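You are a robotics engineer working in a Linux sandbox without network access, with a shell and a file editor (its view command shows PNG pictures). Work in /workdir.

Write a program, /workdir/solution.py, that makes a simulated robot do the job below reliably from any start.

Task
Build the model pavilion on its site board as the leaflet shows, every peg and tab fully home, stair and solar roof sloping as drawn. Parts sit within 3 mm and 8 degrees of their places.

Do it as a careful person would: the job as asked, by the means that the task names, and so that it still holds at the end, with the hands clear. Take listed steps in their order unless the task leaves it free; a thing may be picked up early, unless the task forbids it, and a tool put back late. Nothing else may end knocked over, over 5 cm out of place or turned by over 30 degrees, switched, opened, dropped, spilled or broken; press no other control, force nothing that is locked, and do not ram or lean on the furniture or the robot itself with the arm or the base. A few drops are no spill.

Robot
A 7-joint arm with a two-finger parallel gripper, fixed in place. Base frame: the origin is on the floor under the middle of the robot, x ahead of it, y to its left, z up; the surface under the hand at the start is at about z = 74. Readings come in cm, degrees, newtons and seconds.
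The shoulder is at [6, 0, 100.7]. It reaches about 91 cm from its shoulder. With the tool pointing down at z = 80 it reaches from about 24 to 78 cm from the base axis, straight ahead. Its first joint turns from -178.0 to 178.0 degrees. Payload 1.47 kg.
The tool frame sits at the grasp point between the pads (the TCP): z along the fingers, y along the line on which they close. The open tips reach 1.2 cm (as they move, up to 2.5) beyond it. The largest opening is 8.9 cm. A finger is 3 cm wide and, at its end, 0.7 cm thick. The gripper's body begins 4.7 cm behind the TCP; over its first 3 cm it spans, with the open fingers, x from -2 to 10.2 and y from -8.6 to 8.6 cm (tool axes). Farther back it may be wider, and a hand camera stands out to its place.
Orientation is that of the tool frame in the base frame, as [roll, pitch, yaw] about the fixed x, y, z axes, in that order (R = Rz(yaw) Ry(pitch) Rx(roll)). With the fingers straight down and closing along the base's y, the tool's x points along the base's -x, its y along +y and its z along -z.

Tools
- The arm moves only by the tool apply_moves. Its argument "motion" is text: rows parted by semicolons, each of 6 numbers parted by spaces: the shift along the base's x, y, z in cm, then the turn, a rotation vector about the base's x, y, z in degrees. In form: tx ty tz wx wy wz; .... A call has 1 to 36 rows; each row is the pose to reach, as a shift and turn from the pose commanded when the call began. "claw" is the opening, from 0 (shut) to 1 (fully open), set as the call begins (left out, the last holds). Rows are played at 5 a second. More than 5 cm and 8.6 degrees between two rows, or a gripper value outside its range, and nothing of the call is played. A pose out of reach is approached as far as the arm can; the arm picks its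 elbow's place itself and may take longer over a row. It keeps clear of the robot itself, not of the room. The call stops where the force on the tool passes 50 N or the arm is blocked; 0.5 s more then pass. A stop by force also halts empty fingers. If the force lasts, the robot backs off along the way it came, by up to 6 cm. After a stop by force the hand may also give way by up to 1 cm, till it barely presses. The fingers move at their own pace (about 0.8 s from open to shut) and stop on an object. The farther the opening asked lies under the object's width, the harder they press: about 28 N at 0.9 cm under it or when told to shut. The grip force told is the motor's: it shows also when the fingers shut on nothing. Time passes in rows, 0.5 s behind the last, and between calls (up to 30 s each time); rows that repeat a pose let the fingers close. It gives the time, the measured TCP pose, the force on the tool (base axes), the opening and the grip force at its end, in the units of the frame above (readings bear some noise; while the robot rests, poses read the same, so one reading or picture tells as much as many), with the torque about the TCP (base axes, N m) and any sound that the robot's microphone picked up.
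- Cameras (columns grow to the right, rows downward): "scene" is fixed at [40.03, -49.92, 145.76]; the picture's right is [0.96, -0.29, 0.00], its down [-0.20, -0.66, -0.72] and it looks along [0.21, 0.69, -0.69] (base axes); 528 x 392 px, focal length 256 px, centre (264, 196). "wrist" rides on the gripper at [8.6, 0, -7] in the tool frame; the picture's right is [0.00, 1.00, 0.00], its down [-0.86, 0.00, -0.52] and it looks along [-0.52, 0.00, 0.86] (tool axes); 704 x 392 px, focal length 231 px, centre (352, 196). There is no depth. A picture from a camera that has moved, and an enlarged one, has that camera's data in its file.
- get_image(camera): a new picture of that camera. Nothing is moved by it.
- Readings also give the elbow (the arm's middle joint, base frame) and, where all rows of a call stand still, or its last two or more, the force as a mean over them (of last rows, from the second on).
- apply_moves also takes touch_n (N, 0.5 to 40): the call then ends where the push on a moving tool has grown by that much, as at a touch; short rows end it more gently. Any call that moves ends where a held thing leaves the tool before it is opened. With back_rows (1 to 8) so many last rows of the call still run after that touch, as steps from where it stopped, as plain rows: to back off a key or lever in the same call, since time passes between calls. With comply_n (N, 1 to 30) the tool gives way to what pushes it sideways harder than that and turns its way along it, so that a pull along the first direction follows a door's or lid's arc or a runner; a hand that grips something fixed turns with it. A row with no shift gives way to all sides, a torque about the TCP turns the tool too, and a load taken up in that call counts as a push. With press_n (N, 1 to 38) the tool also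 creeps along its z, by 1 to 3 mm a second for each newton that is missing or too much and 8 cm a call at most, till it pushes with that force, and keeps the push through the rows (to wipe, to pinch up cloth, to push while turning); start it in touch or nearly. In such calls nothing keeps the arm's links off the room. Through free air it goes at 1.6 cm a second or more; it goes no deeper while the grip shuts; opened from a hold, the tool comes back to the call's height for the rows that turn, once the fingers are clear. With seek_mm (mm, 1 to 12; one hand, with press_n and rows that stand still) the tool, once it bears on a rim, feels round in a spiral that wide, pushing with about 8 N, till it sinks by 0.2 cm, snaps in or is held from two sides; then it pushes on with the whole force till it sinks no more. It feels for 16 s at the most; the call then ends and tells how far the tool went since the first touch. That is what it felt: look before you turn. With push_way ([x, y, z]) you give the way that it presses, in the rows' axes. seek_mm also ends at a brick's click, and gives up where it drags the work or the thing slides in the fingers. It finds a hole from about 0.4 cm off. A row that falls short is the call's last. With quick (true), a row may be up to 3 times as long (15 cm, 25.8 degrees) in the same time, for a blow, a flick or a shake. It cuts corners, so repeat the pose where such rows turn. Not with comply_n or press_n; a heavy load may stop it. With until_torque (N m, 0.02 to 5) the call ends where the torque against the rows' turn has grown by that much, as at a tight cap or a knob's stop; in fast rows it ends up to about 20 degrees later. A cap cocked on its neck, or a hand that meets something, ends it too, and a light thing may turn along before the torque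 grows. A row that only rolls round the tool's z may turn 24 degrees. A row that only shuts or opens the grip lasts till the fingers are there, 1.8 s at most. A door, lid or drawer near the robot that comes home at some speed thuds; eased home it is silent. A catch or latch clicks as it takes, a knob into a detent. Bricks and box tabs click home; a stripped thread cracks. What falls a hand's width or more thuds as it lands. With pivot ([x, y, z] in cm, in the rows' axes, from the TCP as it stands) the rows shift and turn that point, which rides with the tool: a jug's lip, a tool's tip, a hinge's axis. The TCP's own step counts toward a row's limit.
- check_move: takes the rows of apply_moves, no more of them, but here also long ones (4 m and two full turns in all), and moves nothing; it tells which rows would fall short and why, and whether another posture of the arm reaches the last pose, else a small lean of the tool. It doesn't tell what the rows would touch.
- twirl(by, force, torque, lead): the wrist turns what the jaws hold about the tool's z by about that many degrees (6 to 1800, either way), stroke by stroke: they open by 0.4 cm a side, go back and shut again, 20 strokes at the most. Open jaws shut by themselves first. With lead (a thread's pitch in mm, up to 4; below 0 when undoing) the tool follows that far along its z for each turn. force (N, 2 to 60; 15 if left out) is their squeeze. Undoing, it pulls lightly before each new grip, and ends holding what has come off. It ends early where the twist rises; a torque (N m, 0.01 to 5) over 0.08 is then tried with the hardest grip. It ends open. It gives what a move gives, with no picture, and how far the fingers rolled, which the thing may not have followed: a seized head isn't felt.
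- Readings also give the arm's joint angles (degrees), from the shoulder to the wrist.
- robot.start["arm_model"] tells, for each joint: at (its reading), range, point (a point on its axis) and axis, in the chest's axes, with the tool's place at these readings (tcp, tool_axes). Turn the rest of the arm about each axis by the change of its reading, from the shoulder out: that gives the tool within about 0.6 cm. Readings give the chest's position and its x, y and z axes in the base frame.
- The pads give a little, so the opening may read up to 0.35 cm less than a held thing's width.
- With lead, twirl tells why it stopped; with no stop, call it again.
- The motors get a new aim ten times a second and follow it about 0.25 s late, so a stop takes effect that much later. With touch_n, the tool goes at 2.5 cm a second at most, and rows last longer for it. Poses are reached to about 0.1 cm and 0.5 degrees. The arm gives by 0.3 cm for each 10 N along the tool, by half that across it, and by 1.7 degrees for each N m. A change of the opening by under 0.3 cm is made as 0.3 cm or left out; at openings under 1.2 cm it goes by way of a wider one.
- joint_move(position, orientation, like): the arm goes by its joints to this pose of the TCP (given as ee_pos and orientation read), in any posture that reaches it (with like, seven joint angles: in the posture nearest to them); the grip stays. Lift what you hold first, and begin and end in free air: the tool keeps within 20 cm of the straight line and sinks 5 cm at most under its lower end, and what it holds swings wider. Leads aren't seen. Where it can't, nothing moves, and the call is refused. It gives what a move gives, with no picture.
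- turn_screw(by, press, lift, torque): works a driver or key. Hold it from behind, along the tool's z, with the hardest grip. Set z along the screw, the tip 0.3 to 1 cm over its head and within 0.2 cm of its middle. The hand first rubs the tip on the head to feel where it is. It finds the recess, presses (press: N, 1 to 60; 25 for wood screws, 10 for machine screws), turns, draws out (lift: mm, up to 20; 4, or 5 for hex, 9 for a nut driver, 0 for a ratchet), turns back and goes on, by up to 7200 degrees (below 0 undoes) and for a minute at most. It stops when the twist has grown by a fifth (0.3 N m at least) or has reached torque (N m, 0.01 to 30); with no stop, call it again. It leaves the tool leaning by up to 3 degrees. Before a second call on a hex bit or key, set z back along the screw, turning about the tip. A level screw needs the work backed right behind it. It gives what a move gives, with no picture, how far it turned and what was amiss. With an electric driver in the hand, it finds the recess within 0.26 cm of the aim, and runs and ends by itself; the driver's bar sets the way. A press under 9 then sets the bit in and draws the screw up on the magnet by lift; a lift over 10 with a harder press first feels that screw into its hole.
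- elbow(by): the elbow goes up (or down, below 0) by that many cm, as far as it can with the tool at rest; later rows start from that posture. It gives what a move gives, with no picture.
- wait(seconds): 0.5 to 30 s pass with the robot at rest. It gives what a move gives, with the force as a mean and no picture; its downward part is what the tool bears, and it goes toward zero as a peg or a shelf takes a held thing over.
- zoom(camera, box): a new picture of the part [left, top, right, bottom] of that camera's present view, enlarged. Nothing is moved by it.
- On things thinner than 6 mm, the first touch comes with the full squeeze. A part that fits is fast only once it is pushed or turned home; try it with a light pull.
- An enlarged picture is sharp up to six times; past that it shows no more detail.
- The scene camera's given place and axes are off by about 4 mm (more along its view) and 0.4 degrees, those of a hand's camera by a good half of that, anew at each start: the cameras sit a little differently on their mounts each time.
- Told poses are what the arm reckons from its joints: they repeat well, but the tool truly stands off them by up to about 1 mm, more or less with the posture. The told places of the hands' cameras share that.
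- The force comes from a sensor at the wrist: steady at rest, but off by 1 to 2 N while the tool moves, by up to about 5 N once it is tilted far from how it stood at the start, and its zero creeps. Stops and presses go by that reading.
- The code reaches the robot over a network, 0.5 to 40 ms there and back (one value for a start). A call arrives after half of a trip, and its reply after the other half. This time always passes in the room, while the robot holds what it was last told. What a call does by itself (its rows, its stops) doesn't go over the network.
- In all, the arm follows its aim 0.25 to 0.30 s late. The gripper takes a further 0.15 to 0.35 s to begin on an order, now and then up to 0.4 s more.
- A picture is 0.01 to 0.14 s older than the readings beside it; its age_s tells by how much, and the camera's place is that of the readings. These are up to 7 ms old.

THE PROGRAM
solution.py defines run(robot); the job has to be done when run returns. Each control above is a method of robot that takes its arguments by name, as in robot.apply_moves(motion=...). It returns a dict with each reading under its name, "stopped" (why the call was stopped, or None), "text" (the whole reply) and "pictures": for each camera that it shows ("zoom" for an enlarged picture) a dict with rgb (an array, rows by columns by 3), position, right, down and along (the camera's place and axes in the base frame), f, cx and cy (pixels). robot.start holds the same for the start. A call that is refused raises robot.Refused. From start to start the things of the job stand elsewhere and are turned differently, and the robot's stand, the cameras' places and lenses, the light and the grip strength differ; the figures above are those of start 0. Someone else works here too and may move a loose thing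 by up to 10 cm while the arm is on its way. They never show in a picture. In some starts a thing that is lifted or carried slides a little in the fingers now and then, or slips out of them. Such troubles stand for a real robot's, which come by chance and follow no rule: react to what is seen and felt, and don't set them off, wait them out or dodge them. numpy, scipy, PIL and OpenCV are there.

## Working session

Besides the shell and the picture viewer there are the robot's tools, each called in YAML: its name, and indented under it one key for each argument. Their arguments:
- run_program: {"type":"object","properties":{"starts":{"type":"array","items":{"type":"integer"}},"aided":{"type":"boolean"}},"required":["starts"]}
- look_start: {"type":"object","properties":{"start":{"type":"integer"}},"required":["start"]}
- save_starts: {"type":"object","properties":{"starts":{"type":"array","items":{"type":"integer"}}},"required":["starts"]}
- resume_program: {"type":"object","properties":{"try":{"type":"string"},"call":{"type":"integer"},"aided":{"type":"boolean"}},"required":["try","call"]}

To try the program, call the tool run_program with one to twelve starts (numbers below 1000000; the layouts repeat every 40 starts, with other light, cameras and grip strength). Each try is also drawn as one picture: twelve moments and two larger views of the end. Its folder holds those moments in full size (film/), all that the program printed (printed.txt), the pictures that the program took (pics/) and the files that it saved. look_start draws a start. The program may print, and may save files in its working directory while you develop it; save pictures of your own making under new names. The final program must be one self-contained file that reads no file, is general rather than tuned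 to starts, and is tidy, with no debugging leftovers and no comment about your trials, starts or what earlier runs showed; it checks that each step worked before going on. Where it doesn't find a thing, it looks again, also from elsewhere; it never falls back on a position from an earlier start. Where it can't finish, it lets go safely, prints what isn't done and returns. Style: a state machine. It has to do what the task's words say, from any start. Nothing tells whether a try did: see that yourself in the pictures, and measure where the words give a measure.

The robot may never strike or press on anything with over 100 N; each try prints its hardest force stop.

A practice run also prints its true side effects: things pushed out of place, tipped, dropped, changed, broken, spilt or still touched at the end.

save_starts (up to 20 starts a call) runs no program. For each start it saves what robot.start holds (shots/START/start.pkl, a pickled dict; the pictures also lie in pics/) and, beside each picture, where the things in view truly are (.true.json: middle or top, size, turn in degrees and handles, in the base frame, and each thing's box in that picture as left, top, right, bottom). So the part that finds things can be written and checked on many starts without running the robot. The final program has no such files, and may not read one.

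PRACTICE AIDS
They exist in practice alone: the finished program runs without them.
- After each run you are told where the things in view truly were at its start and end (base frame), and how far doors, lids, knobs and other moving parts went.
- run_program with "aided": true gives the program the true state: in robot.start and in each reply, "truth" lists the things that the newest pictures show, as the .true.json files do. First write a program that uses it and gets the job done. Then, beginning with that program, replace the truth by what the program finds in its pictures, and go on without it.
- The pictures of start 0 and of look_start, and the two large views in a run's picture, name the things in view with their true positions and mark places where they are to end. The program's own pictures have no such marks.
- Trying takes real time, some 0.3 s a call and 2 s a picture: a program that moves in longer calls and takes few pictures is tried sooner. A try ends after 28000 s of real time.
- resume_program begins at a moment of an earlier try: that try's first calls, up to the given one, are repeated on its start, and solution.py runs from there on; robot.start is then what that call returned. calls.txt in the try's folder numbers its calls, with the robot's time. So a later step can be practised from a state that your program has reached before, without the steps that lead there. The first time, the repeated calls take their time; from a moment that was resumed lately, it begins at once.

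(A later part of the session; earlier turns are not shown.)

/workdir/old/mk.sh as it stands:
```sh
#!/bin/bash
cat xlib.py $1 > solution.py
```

View /workdir/tmp/a.png

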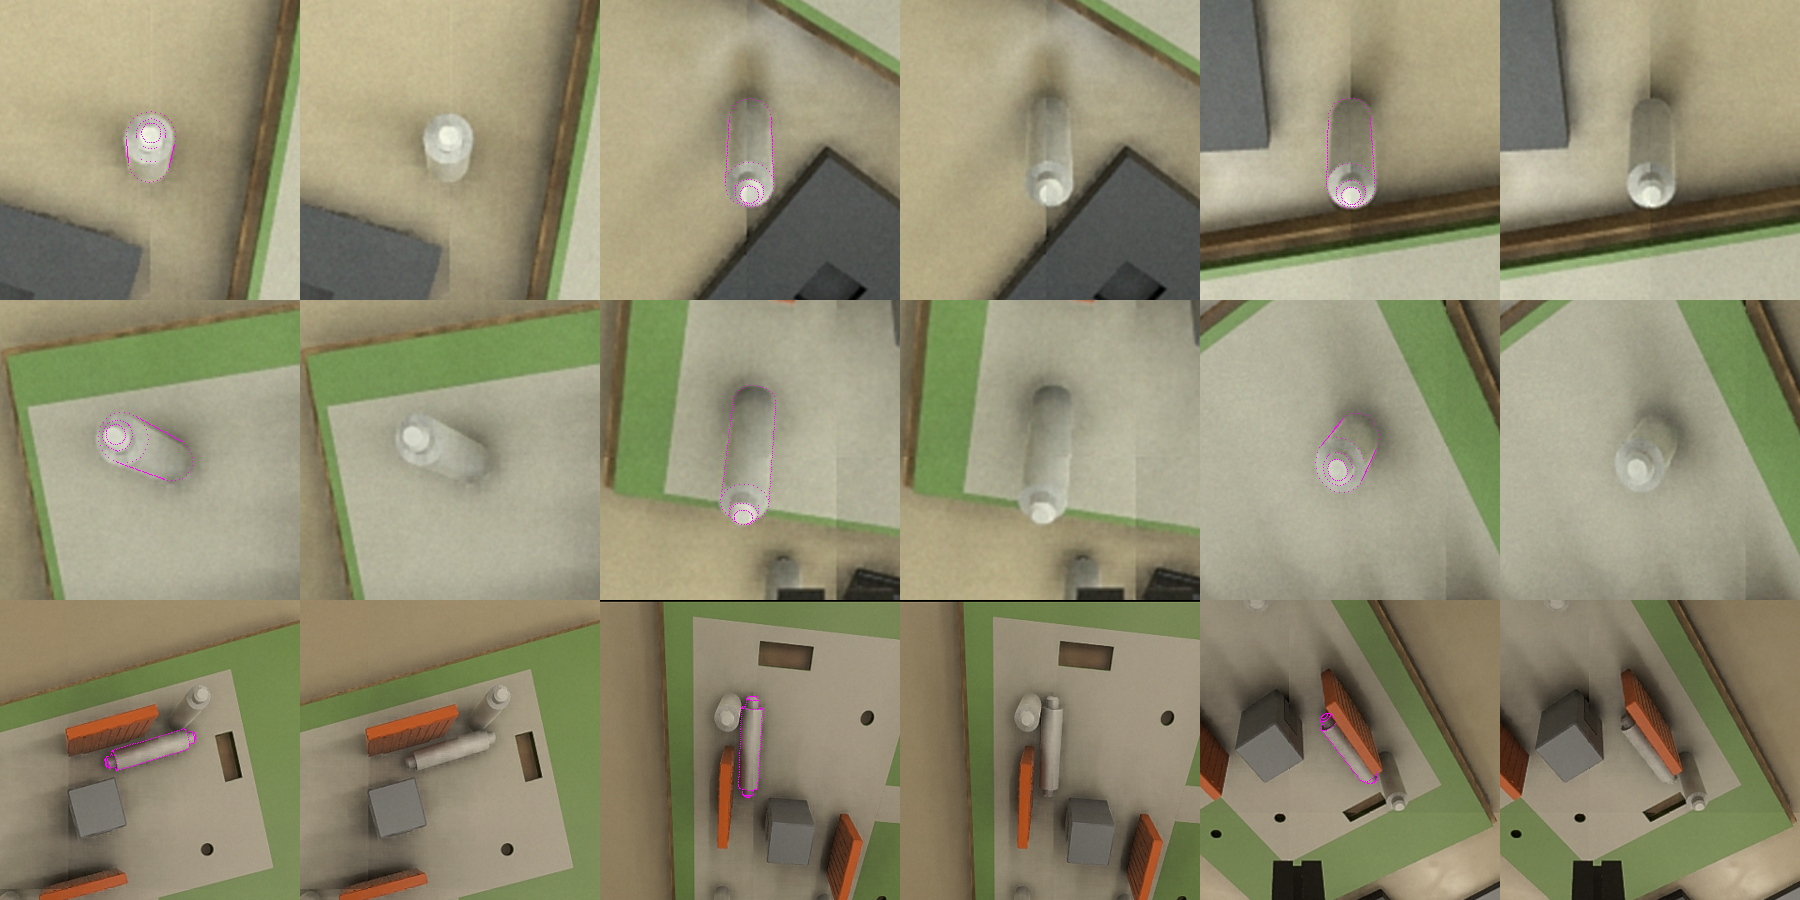

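```bash
cd /workdir; ls; wc -l src/*; cat mk.sh; ls runs 2>/dev/null | tail -20
```

```text
cl.sh
dev.py
exp
lg.sh
log.txt
mk.sh
mont.py
old
pics
runs
shots
sm.sh
solution.py
src
start0
tmp
    20 src/0_head.py
   208 src/a_geo.py
   210 src/b_kit.py
   168 src/c_arm.py
   333 src/d_see.py
   272 src/e_find.py
   290 src/f_plan.py
   233 src/g_scene.py
   446 src/h_build.py
  2180 total
#!/bin/bash
# usage: mk.sh [stop step] [run dir] [snapshot call]     (no arguments: the final program)
if [ -z "$1" ]; then cat src/*.py > solution.py; exit; fi
cat src/*.py exp/dbg.py > solution.py
echo "STOP=$1" >> solution.py
if [ -z "$2" ]; then echo "RESUME=None" >> solution.py; else python3 - "$2" "$3" "$4" >> solution.py <<'PY'
import pickle,sys,base64
S=pickle.load(open(f'runs/{sys.argv[1]}/dbg.pkl','rb'))['snaps']
n,name,step,blob=[s for s in S.values() if s[0]==int(sys.argv[2]) and (not sys.argv[3] or s[1]==sys.argv[3])][0]
print('RESUME=',(n,name,base64.b64encode(blob).decode()))
PY
fi
021_start13
021_start2
021_start8
022_start3
022_start6
022_start7
022_start9
023_start9
024_start1
024_start4
025_start3
025_start9
026_start10
026_start11
026_start12
026_start14
027_start10
027_start12
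027_start13
027_start14
```

```bash
cd /workdir; cat src/0_head.py src/a_geo.py src/b_kit.py
```

```text
"""Builds the model pavilion of the leaflet on its site board.

Every part is a solid model that is found by its colour and measured by fitting its edges in pictures
of the hand's camera. A state machine then takes the parts in the leaflet's order: look, plan a grasp
that also suits the seat, pick, measure the part in the fingers, measure the seat, insert by touch,
let go and check. Lengths are in cm, angles in degrees unless said otherwise.
"""
import itertools
from collections import Counter
from dataclasses import dataclass
from functools import cached_property, lru_cache, reduce

import cv2
import numpy as np
from scipy.ndimage import gaussian_filter1d, maximum_filter1d
from scipy.optimize import least_squares
from scipy.spatial import ConvexHull
from scipy.spatial.distance import cdist
from scipy.spatial.transform import Rotation

# ---------------------------------------------------------------- poses
X, Y, Z = np.eye(3)


def unit(v):
    return np.asarray(v, float) / max(np.linalg.norm(v), 1e-12)


def turn(axis, degrees):
    return Rotation.from_rotvec(unit(axis) * np.radians(degrees)).as_matrix()


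def pose(p=(0, 0, 0), R=None):
    T = np.eye(4)
    T[:3, 3] = p
    if R is not None:
        T[:3, :3] = R
    return T


def level(x, y, z, yaw=0.0):
    return pose((x, y, z), turn(Z, yaw))


def inv(T):
    return pose(-T[:3, :3].T @ T[:3, 3], T[:3, :3].T)


def apply(T, points):
    return np.asarray(points, float) @ T[:3, :3].T + T[:3, 3]


def shifted(T, by):
    return pose(T[:3, 3] + by, T[:3, :3])


def rotvec(R):
    return Rotation.from_matrix(R).as_rotvec()


def nudged(T, d):
    """T shifted by d[:3] and turned about its own origin by d[3:] (radians), in the outer axes."""
    return pose(T[:3, 3] + d[:3], Rotation.from_rotvec(d[3:]).as_matrix() @ T[:3, :3])


def offset(T, T0):
    """The nudge that takes T0 to T."""
    return np.r_[T[:3, 3] - T0[:3, 3], rotvec(T[:3, :3] @ T0[:3, :3].T)]


def swung(a, b):
    """The least turn that takes the direction a to b."""
    axis = np.cross(a, b)
    return turn(axis if np.linalg.norm(axis) > 1e-9 else X, angle_between(a, b))


def angle_between(a, b):
    return np.degrees(np.arctan2(np.linalg.norm(np.cross(a, b)), np.dot(a, b)))


def yaw_of(T):
    return np.degrees(np.arctan2(T[1, 0] - T[0, 1], T[0, 0] + T[1, 1]))


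def tilt_of(T):
    return np.degrees(np.arccos(np.clip(T[2, 2], -1, 1)))


def wrap(degrees, period=360.0):
    return (degrees + period / 2) % period - period / 2


# ---------------------------------------------------------------- shapes
def box(x, y, z):
    """Corners of a box; each argument is a width about zero or a (from, to) pair."""
    spans = [(-s / 2, s / 2) if np.isscalar(s) else s for s in (x, y, z)]
    return np.array(list(itertools.product(*spans)), float)


def bevelled(x, y, z, bevel):
    corners = box(x, y, z)
    inward = np.sign(corners.mean(0) - corners) * bevel
    return np.vstack([corners + inward * (1 - axis) for axis in np.eye(3)])


def circle(r, z, x=0.0, y=0.0, n=32):
    a = np.arange(n) * 2 * np.pi / n
    r = r * (1 + np.pi ** 2 / (3 * n * n))
    return np.c_[x + r * np.cos(a), y + r * np.sin(a), np.full(n, float(z))]


def lathe(profile, x=0.0, y=0.0):
    return np.vstack([circle(r, z, x, y) for r, z in profile])


def rectangle(w, h, z, x=0.0, y=0.0):
    return np.array([[-w, -h, 0], [w, -h, 0], [w, h, 0], [-w, h, 0]]) / 2 + [x, y, z]


def upright_patch(w, z0, z1, y):
    return np.array([[-w / 2, y, z0], [w / 2, y, z0], [w / 2, y, z1], [-w / 2, y, z1]])


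def along_edge(a, b, spacing):
    n = max(1, int(np.linalg.norm(b - a) / spacing))
    return a + np.outer((np.arange(n) + 0.5) / n, b - a)


class Solid:
    """A convex body of one colour."""

    def __init__(self, colour, points):
        self.hull = ConvexHull(points)
        self.colour = colour
        self.points = self.hull.points[self.hull.vertices]
        self.planes = np.unique(self.hull.equations.round(5), axis=0)
        wedges = self.hull.points[self.hull.simplices] - self.points[0]
        self.centre = self.points[0] + np.average(wedges.sum(1) / 4, 0, np.abs(np.linalg.det(wedges)))

    def edges(self):
        """Both ends and both face normals of each edge."""
        normals = self.hull.equations[:, :3]
        for face, neighbours in enumerate(self.hull.neighbors):
            for corner, other in enumerate(neighbours):
                if other > face and normals[face] @ normals[other] < 0.99999:
                    a, b = self.hull.points[np.delete(self.hull.simplices[face], corner)]
                    yield a, b, normals[face], normals[other]

    def depth(self, points):
        return -(points @ self.planes[:, :3].T + self.planes[:, 3]).max(1)

    def hides(self, points, eye, grow):
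        """Which of the points the body, grown by that much, hides from the eye."""
        start = points @ self.planes[:, :3].T + self.planes[:, 3] - grow
        rate = (eye - points) @ self.planes[:, :3].T
        cross = -start / np.where(np.abs(rate) < 1e-9, 1e-9, rate)
        enter = np.where(rate <= -1e-9, cross, 0).max(1)
        leave = np.where(rate > -1e-9, cross, 1).min(1)
        return np.maximum(enter, 0) < np.minimum(leave, 1)


class Shape:
    """Convex solids with marks on them: (colour, outline, normal) of holes and painted patches."""

    def __init__(self, solids, marks=(), spacing=0.15):
        self.solids = [Solid(colour, points) for colour, points in solids]
        self.marks = list(marks)
        self.points = np.vstack([s.points for s in self.solids])
        self.middle = (self.points.min(0) + self.points.max(0)) / 2
        self.radius = np.linalg.norm(self.points - self.middle, axis=1).max()
        self.centre = np.average([s.centre for s in self.solids], 0, [s.hull.volume for s in self.solids])
        self.blocks = np.array([(s.points.min(0), s.points.max(0)) for s in self.solids])
        self.palette = list(dict.fromkeys([s.colour for s in self.solids] + [m[0] for m in self.marks]))
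        self.marks_on = {s: [m for m in self.marks if s is max(self.solids, key=lambda o: o.depth(m[1]).mean())]
                         for s in self.solids}
        self.spacing = spacing

    @cached_property
    def samples(self):
        """Points along all edges; the rows hold the point, its edge as a vector and the two face normals."""
        rows = []
        for solid in self.solids:
            own = np.array([(p, b - a, n1, n2) for a, b, n1, n2 in solid.edges() for p in along_edge(a, b, self.spacing)])
            for other in self.solids:
                if other is not solid:
                    own = own[other.depth(own[:, 0]) < -0.005]
            rows += list(own)
        for _, outline, normal in self.marks:
            for a, b in zip(outline, np.roll(outline, -1, 0)):
                rows += [(p, b - a, normal, normal) for p in along_edge(a, b, min(self.spacing, 0.2))]
        return np.array(rows)

    @cached_property
    def cloud(self):
        """The corners and a thinned set of points along the edges."""
        points = np.vstack([self.points, self.samples[:, 0]])
        return points[np.unique((points / 0.3).round(), axis=0, return_index=True)[1]]

    def depth(self, points):
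        return np.max([solid.depth(points) for solid in self.solids], 0)

    def hides(self, points, eye, grow):
        rays = (points - eye) / np.linalg.norm(points - eye, axis=1)[:, None]
        near = np.linalg.norm(np.cross(rays, self.middle - eye), axis=1) < self.radius + 0.1
        hidden = np.zeros(len(points), bool)
        for solid in self.solids if near.any() else ():
            hidden[near] |= solid.hides(points[near], eye, grow)
        return hidden

    def outline(self, eye):
        """The samples that show as edges from the eye: silhouettes, sharp creases and marks."""
        s = self.samples
        view = eye - s[:, 0]
        view /= np.linalg.norm(view, axis=1)[:, None]
        facing = np.einsum('ni,nki->nk', view, s[:, 2:])
        bend = (s[:, 2] * s[:, 3]).sum(1)
        sharp = (bend < 0.75) | (bend > 0.999999)
        s = s[(facing[:, 0] * facing[:, 1] < 0) | (sharp & (facing.min(1) > 0.12))]
        return s[~self.hides(s[:, 0], eye, -0.01)]

    def footings(self):
        """For each face of the hull: the way that points down when the shape lies on it, and its tipping angle."""
        for plane in np.unique(ConvexHull(self.points).equations.round(4), axis=0):
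            face = self.points[np.abs(self.points @ plane[:3] + plane[3]) < 0.004]
            across = np.linalg.svd(plane[None, :3])[2][1:]
            flat = cv2.convexHull(((face - self.centre) @ across.T).astype(np.float32))
            margin = cv2.pointPolygonTest(flat, (0.0, 0.0), True)
            yield unit(plane[:3]), np.degrees(np.arctan2(margin, -(self.centre @ plane[:3] + plane[3])))

# ---------------------------------------------------------------- the kit
PEG = 0.55      # length of pegs and tabs
LEAD = 0.12     # their chamfer
STOREY = 4.4
SLAB = 0.6
RACK_TOP = 1.0
BOARD_TOP = 1.8
COLUMNS = [(x, y) for y in (4.0, -4.0) for x in (-6.4, 6.4)]
WALLS = [(1.8, 4.0), (-1.8, -4.0)]
TREES = [(13.5, -7.0), (-6.0, -8.5), (5.0, -8.5)]
STAIR = (8.95, 1.2)
DOME_X, SOLAR_X, RING_TOP, DOME_TOP = -2.0, 3.5, 1.8, 2.45


def peg(r=0.35, z=0.0, way=-1, length=PEG):
    return lathe([(r, z), (r, z + way * (length - LEAD)), (r - LEAD, z + way * length)])


def tab(w, h, z=0.0, way=-1):
    return np.vstack([rectangle(w, h, z), rectangle(w, h, z + way * (PEG - LEAD)),
                      rectangle(w - 2 * LEAD, h - 2 * LEAD, z + way * PEG)])


def hole(x, y, z=0.0):
    return 'hole', circle(0.39, z, x, y, 14), Z


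def slot(w, h, x, y, z=0.0):
    return 'hole', rectangle(w + 0.09, h + 0.09, z, x, y), Z


def doors(z):
    return [('dark', upright_patch(1.24, z + 0.1, z + 2.86, side * 1.32), side * Y) for side in (1, -1)]


def solar_shape():
    slope = 0.8 / 3.6
    wedge = box(2.4, 3.6, (0, 1))
    wedge[:, 2] *= 1.3 + slope * wedge[:, 1]
    cells = [rectangle(2.12, 0.98, 1.335, 0, y) for y in (-1.09, 0, 1.09)]
    marks = [('blue', cell + np.outer(slope * cell[:, 1], Z), unit([0, -slope, 1])) for cell in cells]
    return Shape([('white', wedge), ('white', tab(1.0, 2.0))], marks, 0.1)


def end_wall_shape():
    window = circle(1.1, 0, n=24)[:, [2, 0, 1]] + [0, 0, STOREY / 2]
    solids = [box(0.6, 5.6, (0, STOREY)), tab(0.6, 2.8), tab(0.6, 2.8, STOREY, 1)]
    return Shape([('yellow', s) for s in solids], [('hole', window + side * 0.3 * X, side * X) for side in (1, -1)], 0.1)


def board_shape():
    paving = [(-10.19, -6.19), (0.3, -6.19), (0.3, -10.69), (2.7, -10.69), (2.7, -6.19), (10.19, -6.19),
              (10.19, 6.19), (-10.19, 6.19)]
    marks = [('cream', np.c_[paving, np.zeros(8)], Z), slot(1.6, 1.6, 0, 0), slot(1.0, 2.8, *STAIR)]
    marks += [hole(*p) for p in COLUMNS + TREES] + [slot(2.8, 0.6, *p) for p in WALLS]
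    return Shape([('green', box((-10.49, 15.49), (-10.69, 7.69), (-0.6, 0))),
                  ('brown', box((-10.9, 15.9), (-11.1, 8.1), (-BOARD_TOP, -0.6)))], marks, 0.4)


def floor_shape():
    marks = [hole(*p, SLAB) for p in COLUMNS] + doors(SLAB)
    marks += [slot(0.6, 2.8, x, 0, SLAB) for x in (6.4, -6.4)] + [slot(4.0, 0.6, 0, y, SLAB) for y in (4, -4)]
    return Shape([('white', box(15.6, 10.4, (0, SLAB))), ('grey', bevelled(2.6, 2.6, (0.5, 4.98), 0.08))], marks, 0.25)


def roof_shape():
    ring = lathe([(2.3, SLAB), (2.3, RING_TOP - 0.06), (2.24, RING_TOP)], DOME_X)
    marks = [('grey', circle(1.74, RING_TOP, DOME_X), Z), slot(1.0, 2.0, SOLAR_X, 0, SLAB)]
    marks += [slot(0.6, 2.8, x, 0, SLAB) for x in (6.4, -6.4)]
    return Shape([('grey', box(15.6, 10.4, (0, SLAB))), ('white', ring)], marks, 0.25)


def rack_shape(marks):
    return Shape([('dark', box(21, 16, (-RACK_TOP, 0)))], marks, 0.4)


def tree_shape(crown):
    return Shape([('green', lathe(crown)), ('brown', lathe([(0.6, 0), (0.6, crown[0][1])])), ('brown', peg())],
                 spacing=0.1)


@dataclass(eq=False)
class Kind:
    """A kind of thing. Its frame is that of the finished model, at the face that it sits on.

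    turns: how many turns about z leave it the same (0: round); flips: whether it is the same upside down.
    grips: an axis, a box whose two faces across that axis suit the pads, and how much less that grip is liked.
    """
    name: str
    shape: Shape
    colour: str
    turns: int = 1
    grips: tuple = ()
    flips: bool = False

    @cached_property
    def symmetries(self):
        """The poses in its own frame that leave it the same; for a round thing, one in every 15 degrees."""
        n = self.turns or 24
        turns = [level(0, 0, 0, 360 * i / n) for i in range(n)]
        return turns + [T @ pose((0, 0, STOREY), turn(X, 180)) for T in turns if self.flips]

    @cached_property
    def lookalikes(self):
        """The poses in its own frame in which only its main body looks the same, so that it may be mistaken."""
        (low, high), poses = self.shape.blocks[0], [np.eye(4)]
        if self.turns and self.shape.solids[0].hull.volume > 0.5 * sum(s.hull.volume for s in self.shape.solids):
            for R in Rotation.create_group('O').as_matrix():
                T = pose((low + high) / 2, R) @ pose(-(low + high) / 2)
                if np.allclose(np.abs(R @ (high - low)), high - low, 0.15) and all(apart(self, T, P)[1] > 10 for P in poses):
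                    poses.append(T)
        return poses[1:]

    @cached_property
    def rests(self):
        """The unlike ways in which it can lie on a flat top, upright first: the rotation and the tipping angle."""
        found = []
        for down, tipping in sorted(self.shape.footings(), key=lambda f: (f[0][2] > -0.999, -f[1])):
            if not self.turns:
                down = np.array([np.hypot(*down[:2]), 0, down[2]])
            alike = [S[:3, :3] @ down for S in self.symmetries]
            if tipping > 3 and all(angle_between(a, known) > 12 for a in alike for known, _ in found):
                found.append((down, tipping))
        return [(swung(down, -Z), tipping) for down, tipping in found]

    def resting(self, R, x, y, ground):
        """Its pose when it rests on the ground with that rotation and its middle over x, y."""
        middle = R @ self.shape.middle
        return pose((x - middle[0], y - middle[1], ground - (self.shape.points @ R[2]).min()), R)

    def tipped(self, T, axis):
        """The rest T tipped about a level axis, well short of where it would no longer fall back."""
        turns = [turn(axis, degrees) @ T[:3, :3] for degrees in range(0, 90, 2)]
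        heights = [((self.shape.centre - self.shape.points) @ R[2]).max() for R in turns]
        brink = np.argmax(np.diff(heights, append=0) < 0)
        return self.resting(turns[int(0.84 * brink)], *apply(T, self.shape.middle)[:2], apply(T, self.shape.points)[:, 2].min())


def aligned(kind, T, to):
    """Of the poses that are the same as T for this kind, the one nearest to the other pose."""
    T = max((T @ S for S in kind.symmetries), key=lambda P: np.trace(P[:3, :3].T @ to[:3, :3]))
    return T if kind.turns else pose(T[:3, 3], swung(to[:3, 2], T[:3, 2]) @ to[:3, :3])


def apart(kind, T, other):
    """How far two poses of a kind differ: its middle in cm and its turn in degrees."""
    T = aligned(kind, T, other)
    return (np.linalg.norm(apply(T, kind.shape.middle) - apply(other, kind.shape.middle)),
            np.degrees(np.linalg.norm(offset(T, other)[3:])))


CORE = Kind('lift core', Shape([('grey', bevelled(2.6, 2.6, (0, 4.38), 0.08)), ('grey', tab(1.6, 1.6))], doors(0), 0.1),
            'grey', 2, [(0, box(2.6, 2.4, (0.2, 4.3)), 0), (1, box(2.4, 2.6, (0.2, 4.3)), 0), (2, box(1.3, 1.3, (-PEG, 4.38)), 1)])
WALL = Kind('orange wall', Shape([('orange', bevelled(4.81, 0.6, (0, 4.37), 0.05)), ('orange', tab(2.8, 0.6))], (), 0.1),
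            'orange', 2, [(1, box(4.6, 0.6, (0.1, 4.3)), 0.8), (0, box(4.8, 0.5, (0.1, 4.3)), 0),
                          (2, box(2.5, 0.4, (-PEG, 4.37)), 1)])
COLUMN = Kind('column', Shape([('pale', lathe([(0.6, 0), (0.6, STOREY)])), ('white', peg()),
                               ('white', peg(z=STOREY, way=1))], spacing=0.1),
              'white', 0, [(1, box(0, 1.2, (0, STOREY)), 0), (2, box(0.3, 0.3, (-PEG, STOREY + PEG)), 1)], True)
FLOOR = Kind('upper floor', floor_shape(), 'white', 2, [(0, box(2.6, 2.4, (1, 4.9)), 0), (1, box(2.4, 2.6, (1, 4.9)), 0)])
END_WALL = Kind('yellow end wall', end_wall_shape(), 'yellow', 2,
                [(0, box(0.6, 5.4, (0, STOREY)), 0.8), (1, box(0.6, 5.6, (0, STOREY)), 0),
                 (2, box(0.4, 2.5, (-PEG, STOREY + PEG)), 1)], True)
SCREEN = Kind('window screen', Shape([('teal', box(9.0, 0.6, (0, 4.32))), ('teal', tab(4.0, 0.6))], (), 0.12), 'teal', 2,
              [(1, box(8.8, 0.6, (0.2, 4.3)), 0), (2, box(3.7, 0.6, (-PEG, 4.32)), 0.4)]
              + [(2, box(end, 0.6, (0, 4.32)), 0.4) for end in ((3.6, 4.5), (-4.5, -3.6))])
ROOF = Kind('roof', roof_shape(), 'grey', 1, [(0, box(4.6, 0, (SLAB, RING_TOP)) + DOME_X * X, 0),
                                              (1, box(0, 4.6, (SLAB, RING_TOP)) + DOME_X * X, 0.4)])
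SOLAR = Kind('solar roof', solar_shape(), 'blue', 1, [(0, box(2.4, 3.4, (0, 1.2)), 0), (1, box(2.2, 3.6, (0, 0.9)), 0.2)])
DOME = Kind('dome', Shape([('blue', lathe([(2.3, 0), (2.3, 0.85), (2.06, 1.43), (1.48, 2.12), (0.39, DOME_TOP)])),
                           ('blue', peg(1.7, length=0.64))], [hole(0, 0, DOME_TOP + 0.01)]),
            'blue', 0, [(1, box(0, 4.6, (0, 0.85)), 0)])
LANTERN = Kind('lantern', Shape([('gold', lathe([(0.65, 0), (0.65, 1.2)])), ('gold', lathe([(0.75, 1.2), (0.1, 1.9)])),
                                 ('gold', peg())], spacing=0.06), 'gold', 0, [(1, box(0, 1.5, (0.3, 1.3)), 0)])
TREADS = [box(1.78, (-2.8 + 0.7 * i, 2.8), (0.624 * i, 0.624 * (i + 1))) for i in range(8)]
STAIRS = Kind('stair', Shape([('red', s) for s in TREADS + [tab(1.0, 2.8)]], spacing=0.1), 'red', 1,
              [(1, TREADS[i], 0.15 * abs(i - 5)) for i in (4, 5, 6, 7)] + [(0, box(1.78, (0.7, 2.7), (0.2, 3.7)), 0.2)])
ROUND_TREE = Kind('round tree', tree_shape([(1.18, 2.0), (1.48, 2.75), (1.5, 3.68), (1.1, 4.62), (0.05, 5.0)]),
                  'green', 0, [(1, box(0, 3.0, (2.6, 3.7)), 0)])
POINTED_TREE = Kind('pointed tree', tree_shape([(1.2, 1.58), (1.2, 2.52), (0.82, 4.09), (0.1, 6.4)]),
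                    'green', 0, [(1, box(0, 2.4, (1.5, 2.6)), 0)])
BOARD = Kind('site board', board_shape(), 'green')
SHEET_UP = turn(X, -27.5) @ Z
LEAFLET = Kind('leaflet', Shape([('paper', np.vstack([box(42, (0, 17), (0, 0.05)), box(42, 0.1, 0.1) + 29.7 * SHEET_UP]))],
                                spacing=1.0), 'paper')
RACK_A = Kind('rack of walls and columns',
              rack_shape([hole(x, 5.2) for x in (-7.6, -2.75, 2.15)] + [hole(x, -5.5) for x in (-7.5, -2.5, 2.5, 7.5)]
                         + [slot(1.6, 1.6, 7.0, 5.1), slot(2.8, 0.6, -6.5, 0), slot(2.8, 0.6, 0.7, 0)]), 'dark')
RACK_B = Kind('rack of screens and end walls',
              rack_shape([slot(1.0, 2.8, 1.5, 3.5), slot(1.0, 2.0, 7.0, 3.5), hole(6.0, -4.5)]
                         + [slot(0.6, 2.8, x, 3.5) for x in (-7.9, -3.4)] + [slot(4.0, 0.6, -4.5, y) for y in (-2.2, -6.2)]), 'dark')
SLABS = (FLOOR, ROOF)
FLAT_KINDS = (BOARD, RACK_A, RACK_B) + SLABS
RACKED = {RACK_A: [(WALL, -6.5, 0.0), (WALL, 0.7, 0.0)] + [(COLUMN, x, -5.5) for x in (-7.5, -2.5, 2.5, 7.5)],
          RACK_B: [(END_WALL, -7.9, 3.5), (END_WALL, -3.4, 3.5), (SCREEN, -4.5, -2.2), (SCREEN, -4.5, -6.2)]}
FLOOR_Z, ROOF_Z = STOREY, 2 * STOREY + SLAB
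LEAFLET_STEPS = (       # each part, what it sits on, and its place in the board's frame
    [(CORE, BOARD, level(0, 0, 0))]
    + [(WALL, BOARD, level(x, y, 0)) for x, y in WALLS]
    + [(COLUMN, BOARD, level(x, y, 0)) for x, y in COLUMNS]
    + [(FLOOR, BOARD, level(0, 0, FLOOR_Z))]
    + [(END_WALL, FLOOR, level(x, 0, FLOOR_Z + SLAB)) for x in (-6.4, 6.4)]
    + [(SCREEN, FLOOR, level(0, y, FLOOR_Z + SLAB)) for y in (4, -4)]
    + [(ROOF, FLOOR, level(0, 0, ROOF_Z)),
       (DOME, ROOF, level(DOME_X, 0, ROOF_Z + RING_TOP)),
       (SOLAR, ROOF, level(SOLAR_X, 0, ROOF_Z + SLAB)),
       (LANTERN, DOME, level(DOME_X, 0, ROOF_Z + RING_TOP + DOME_TOP)),
       (STAIRS, BOARD, level(*STAIR, 0))]
    + [(kind, BOARD, level(x, y, 0)) for kind, (x, y) in zip((POINTED_TREE, ROUND_TREE, ROUND_TREE), TREES)])
```

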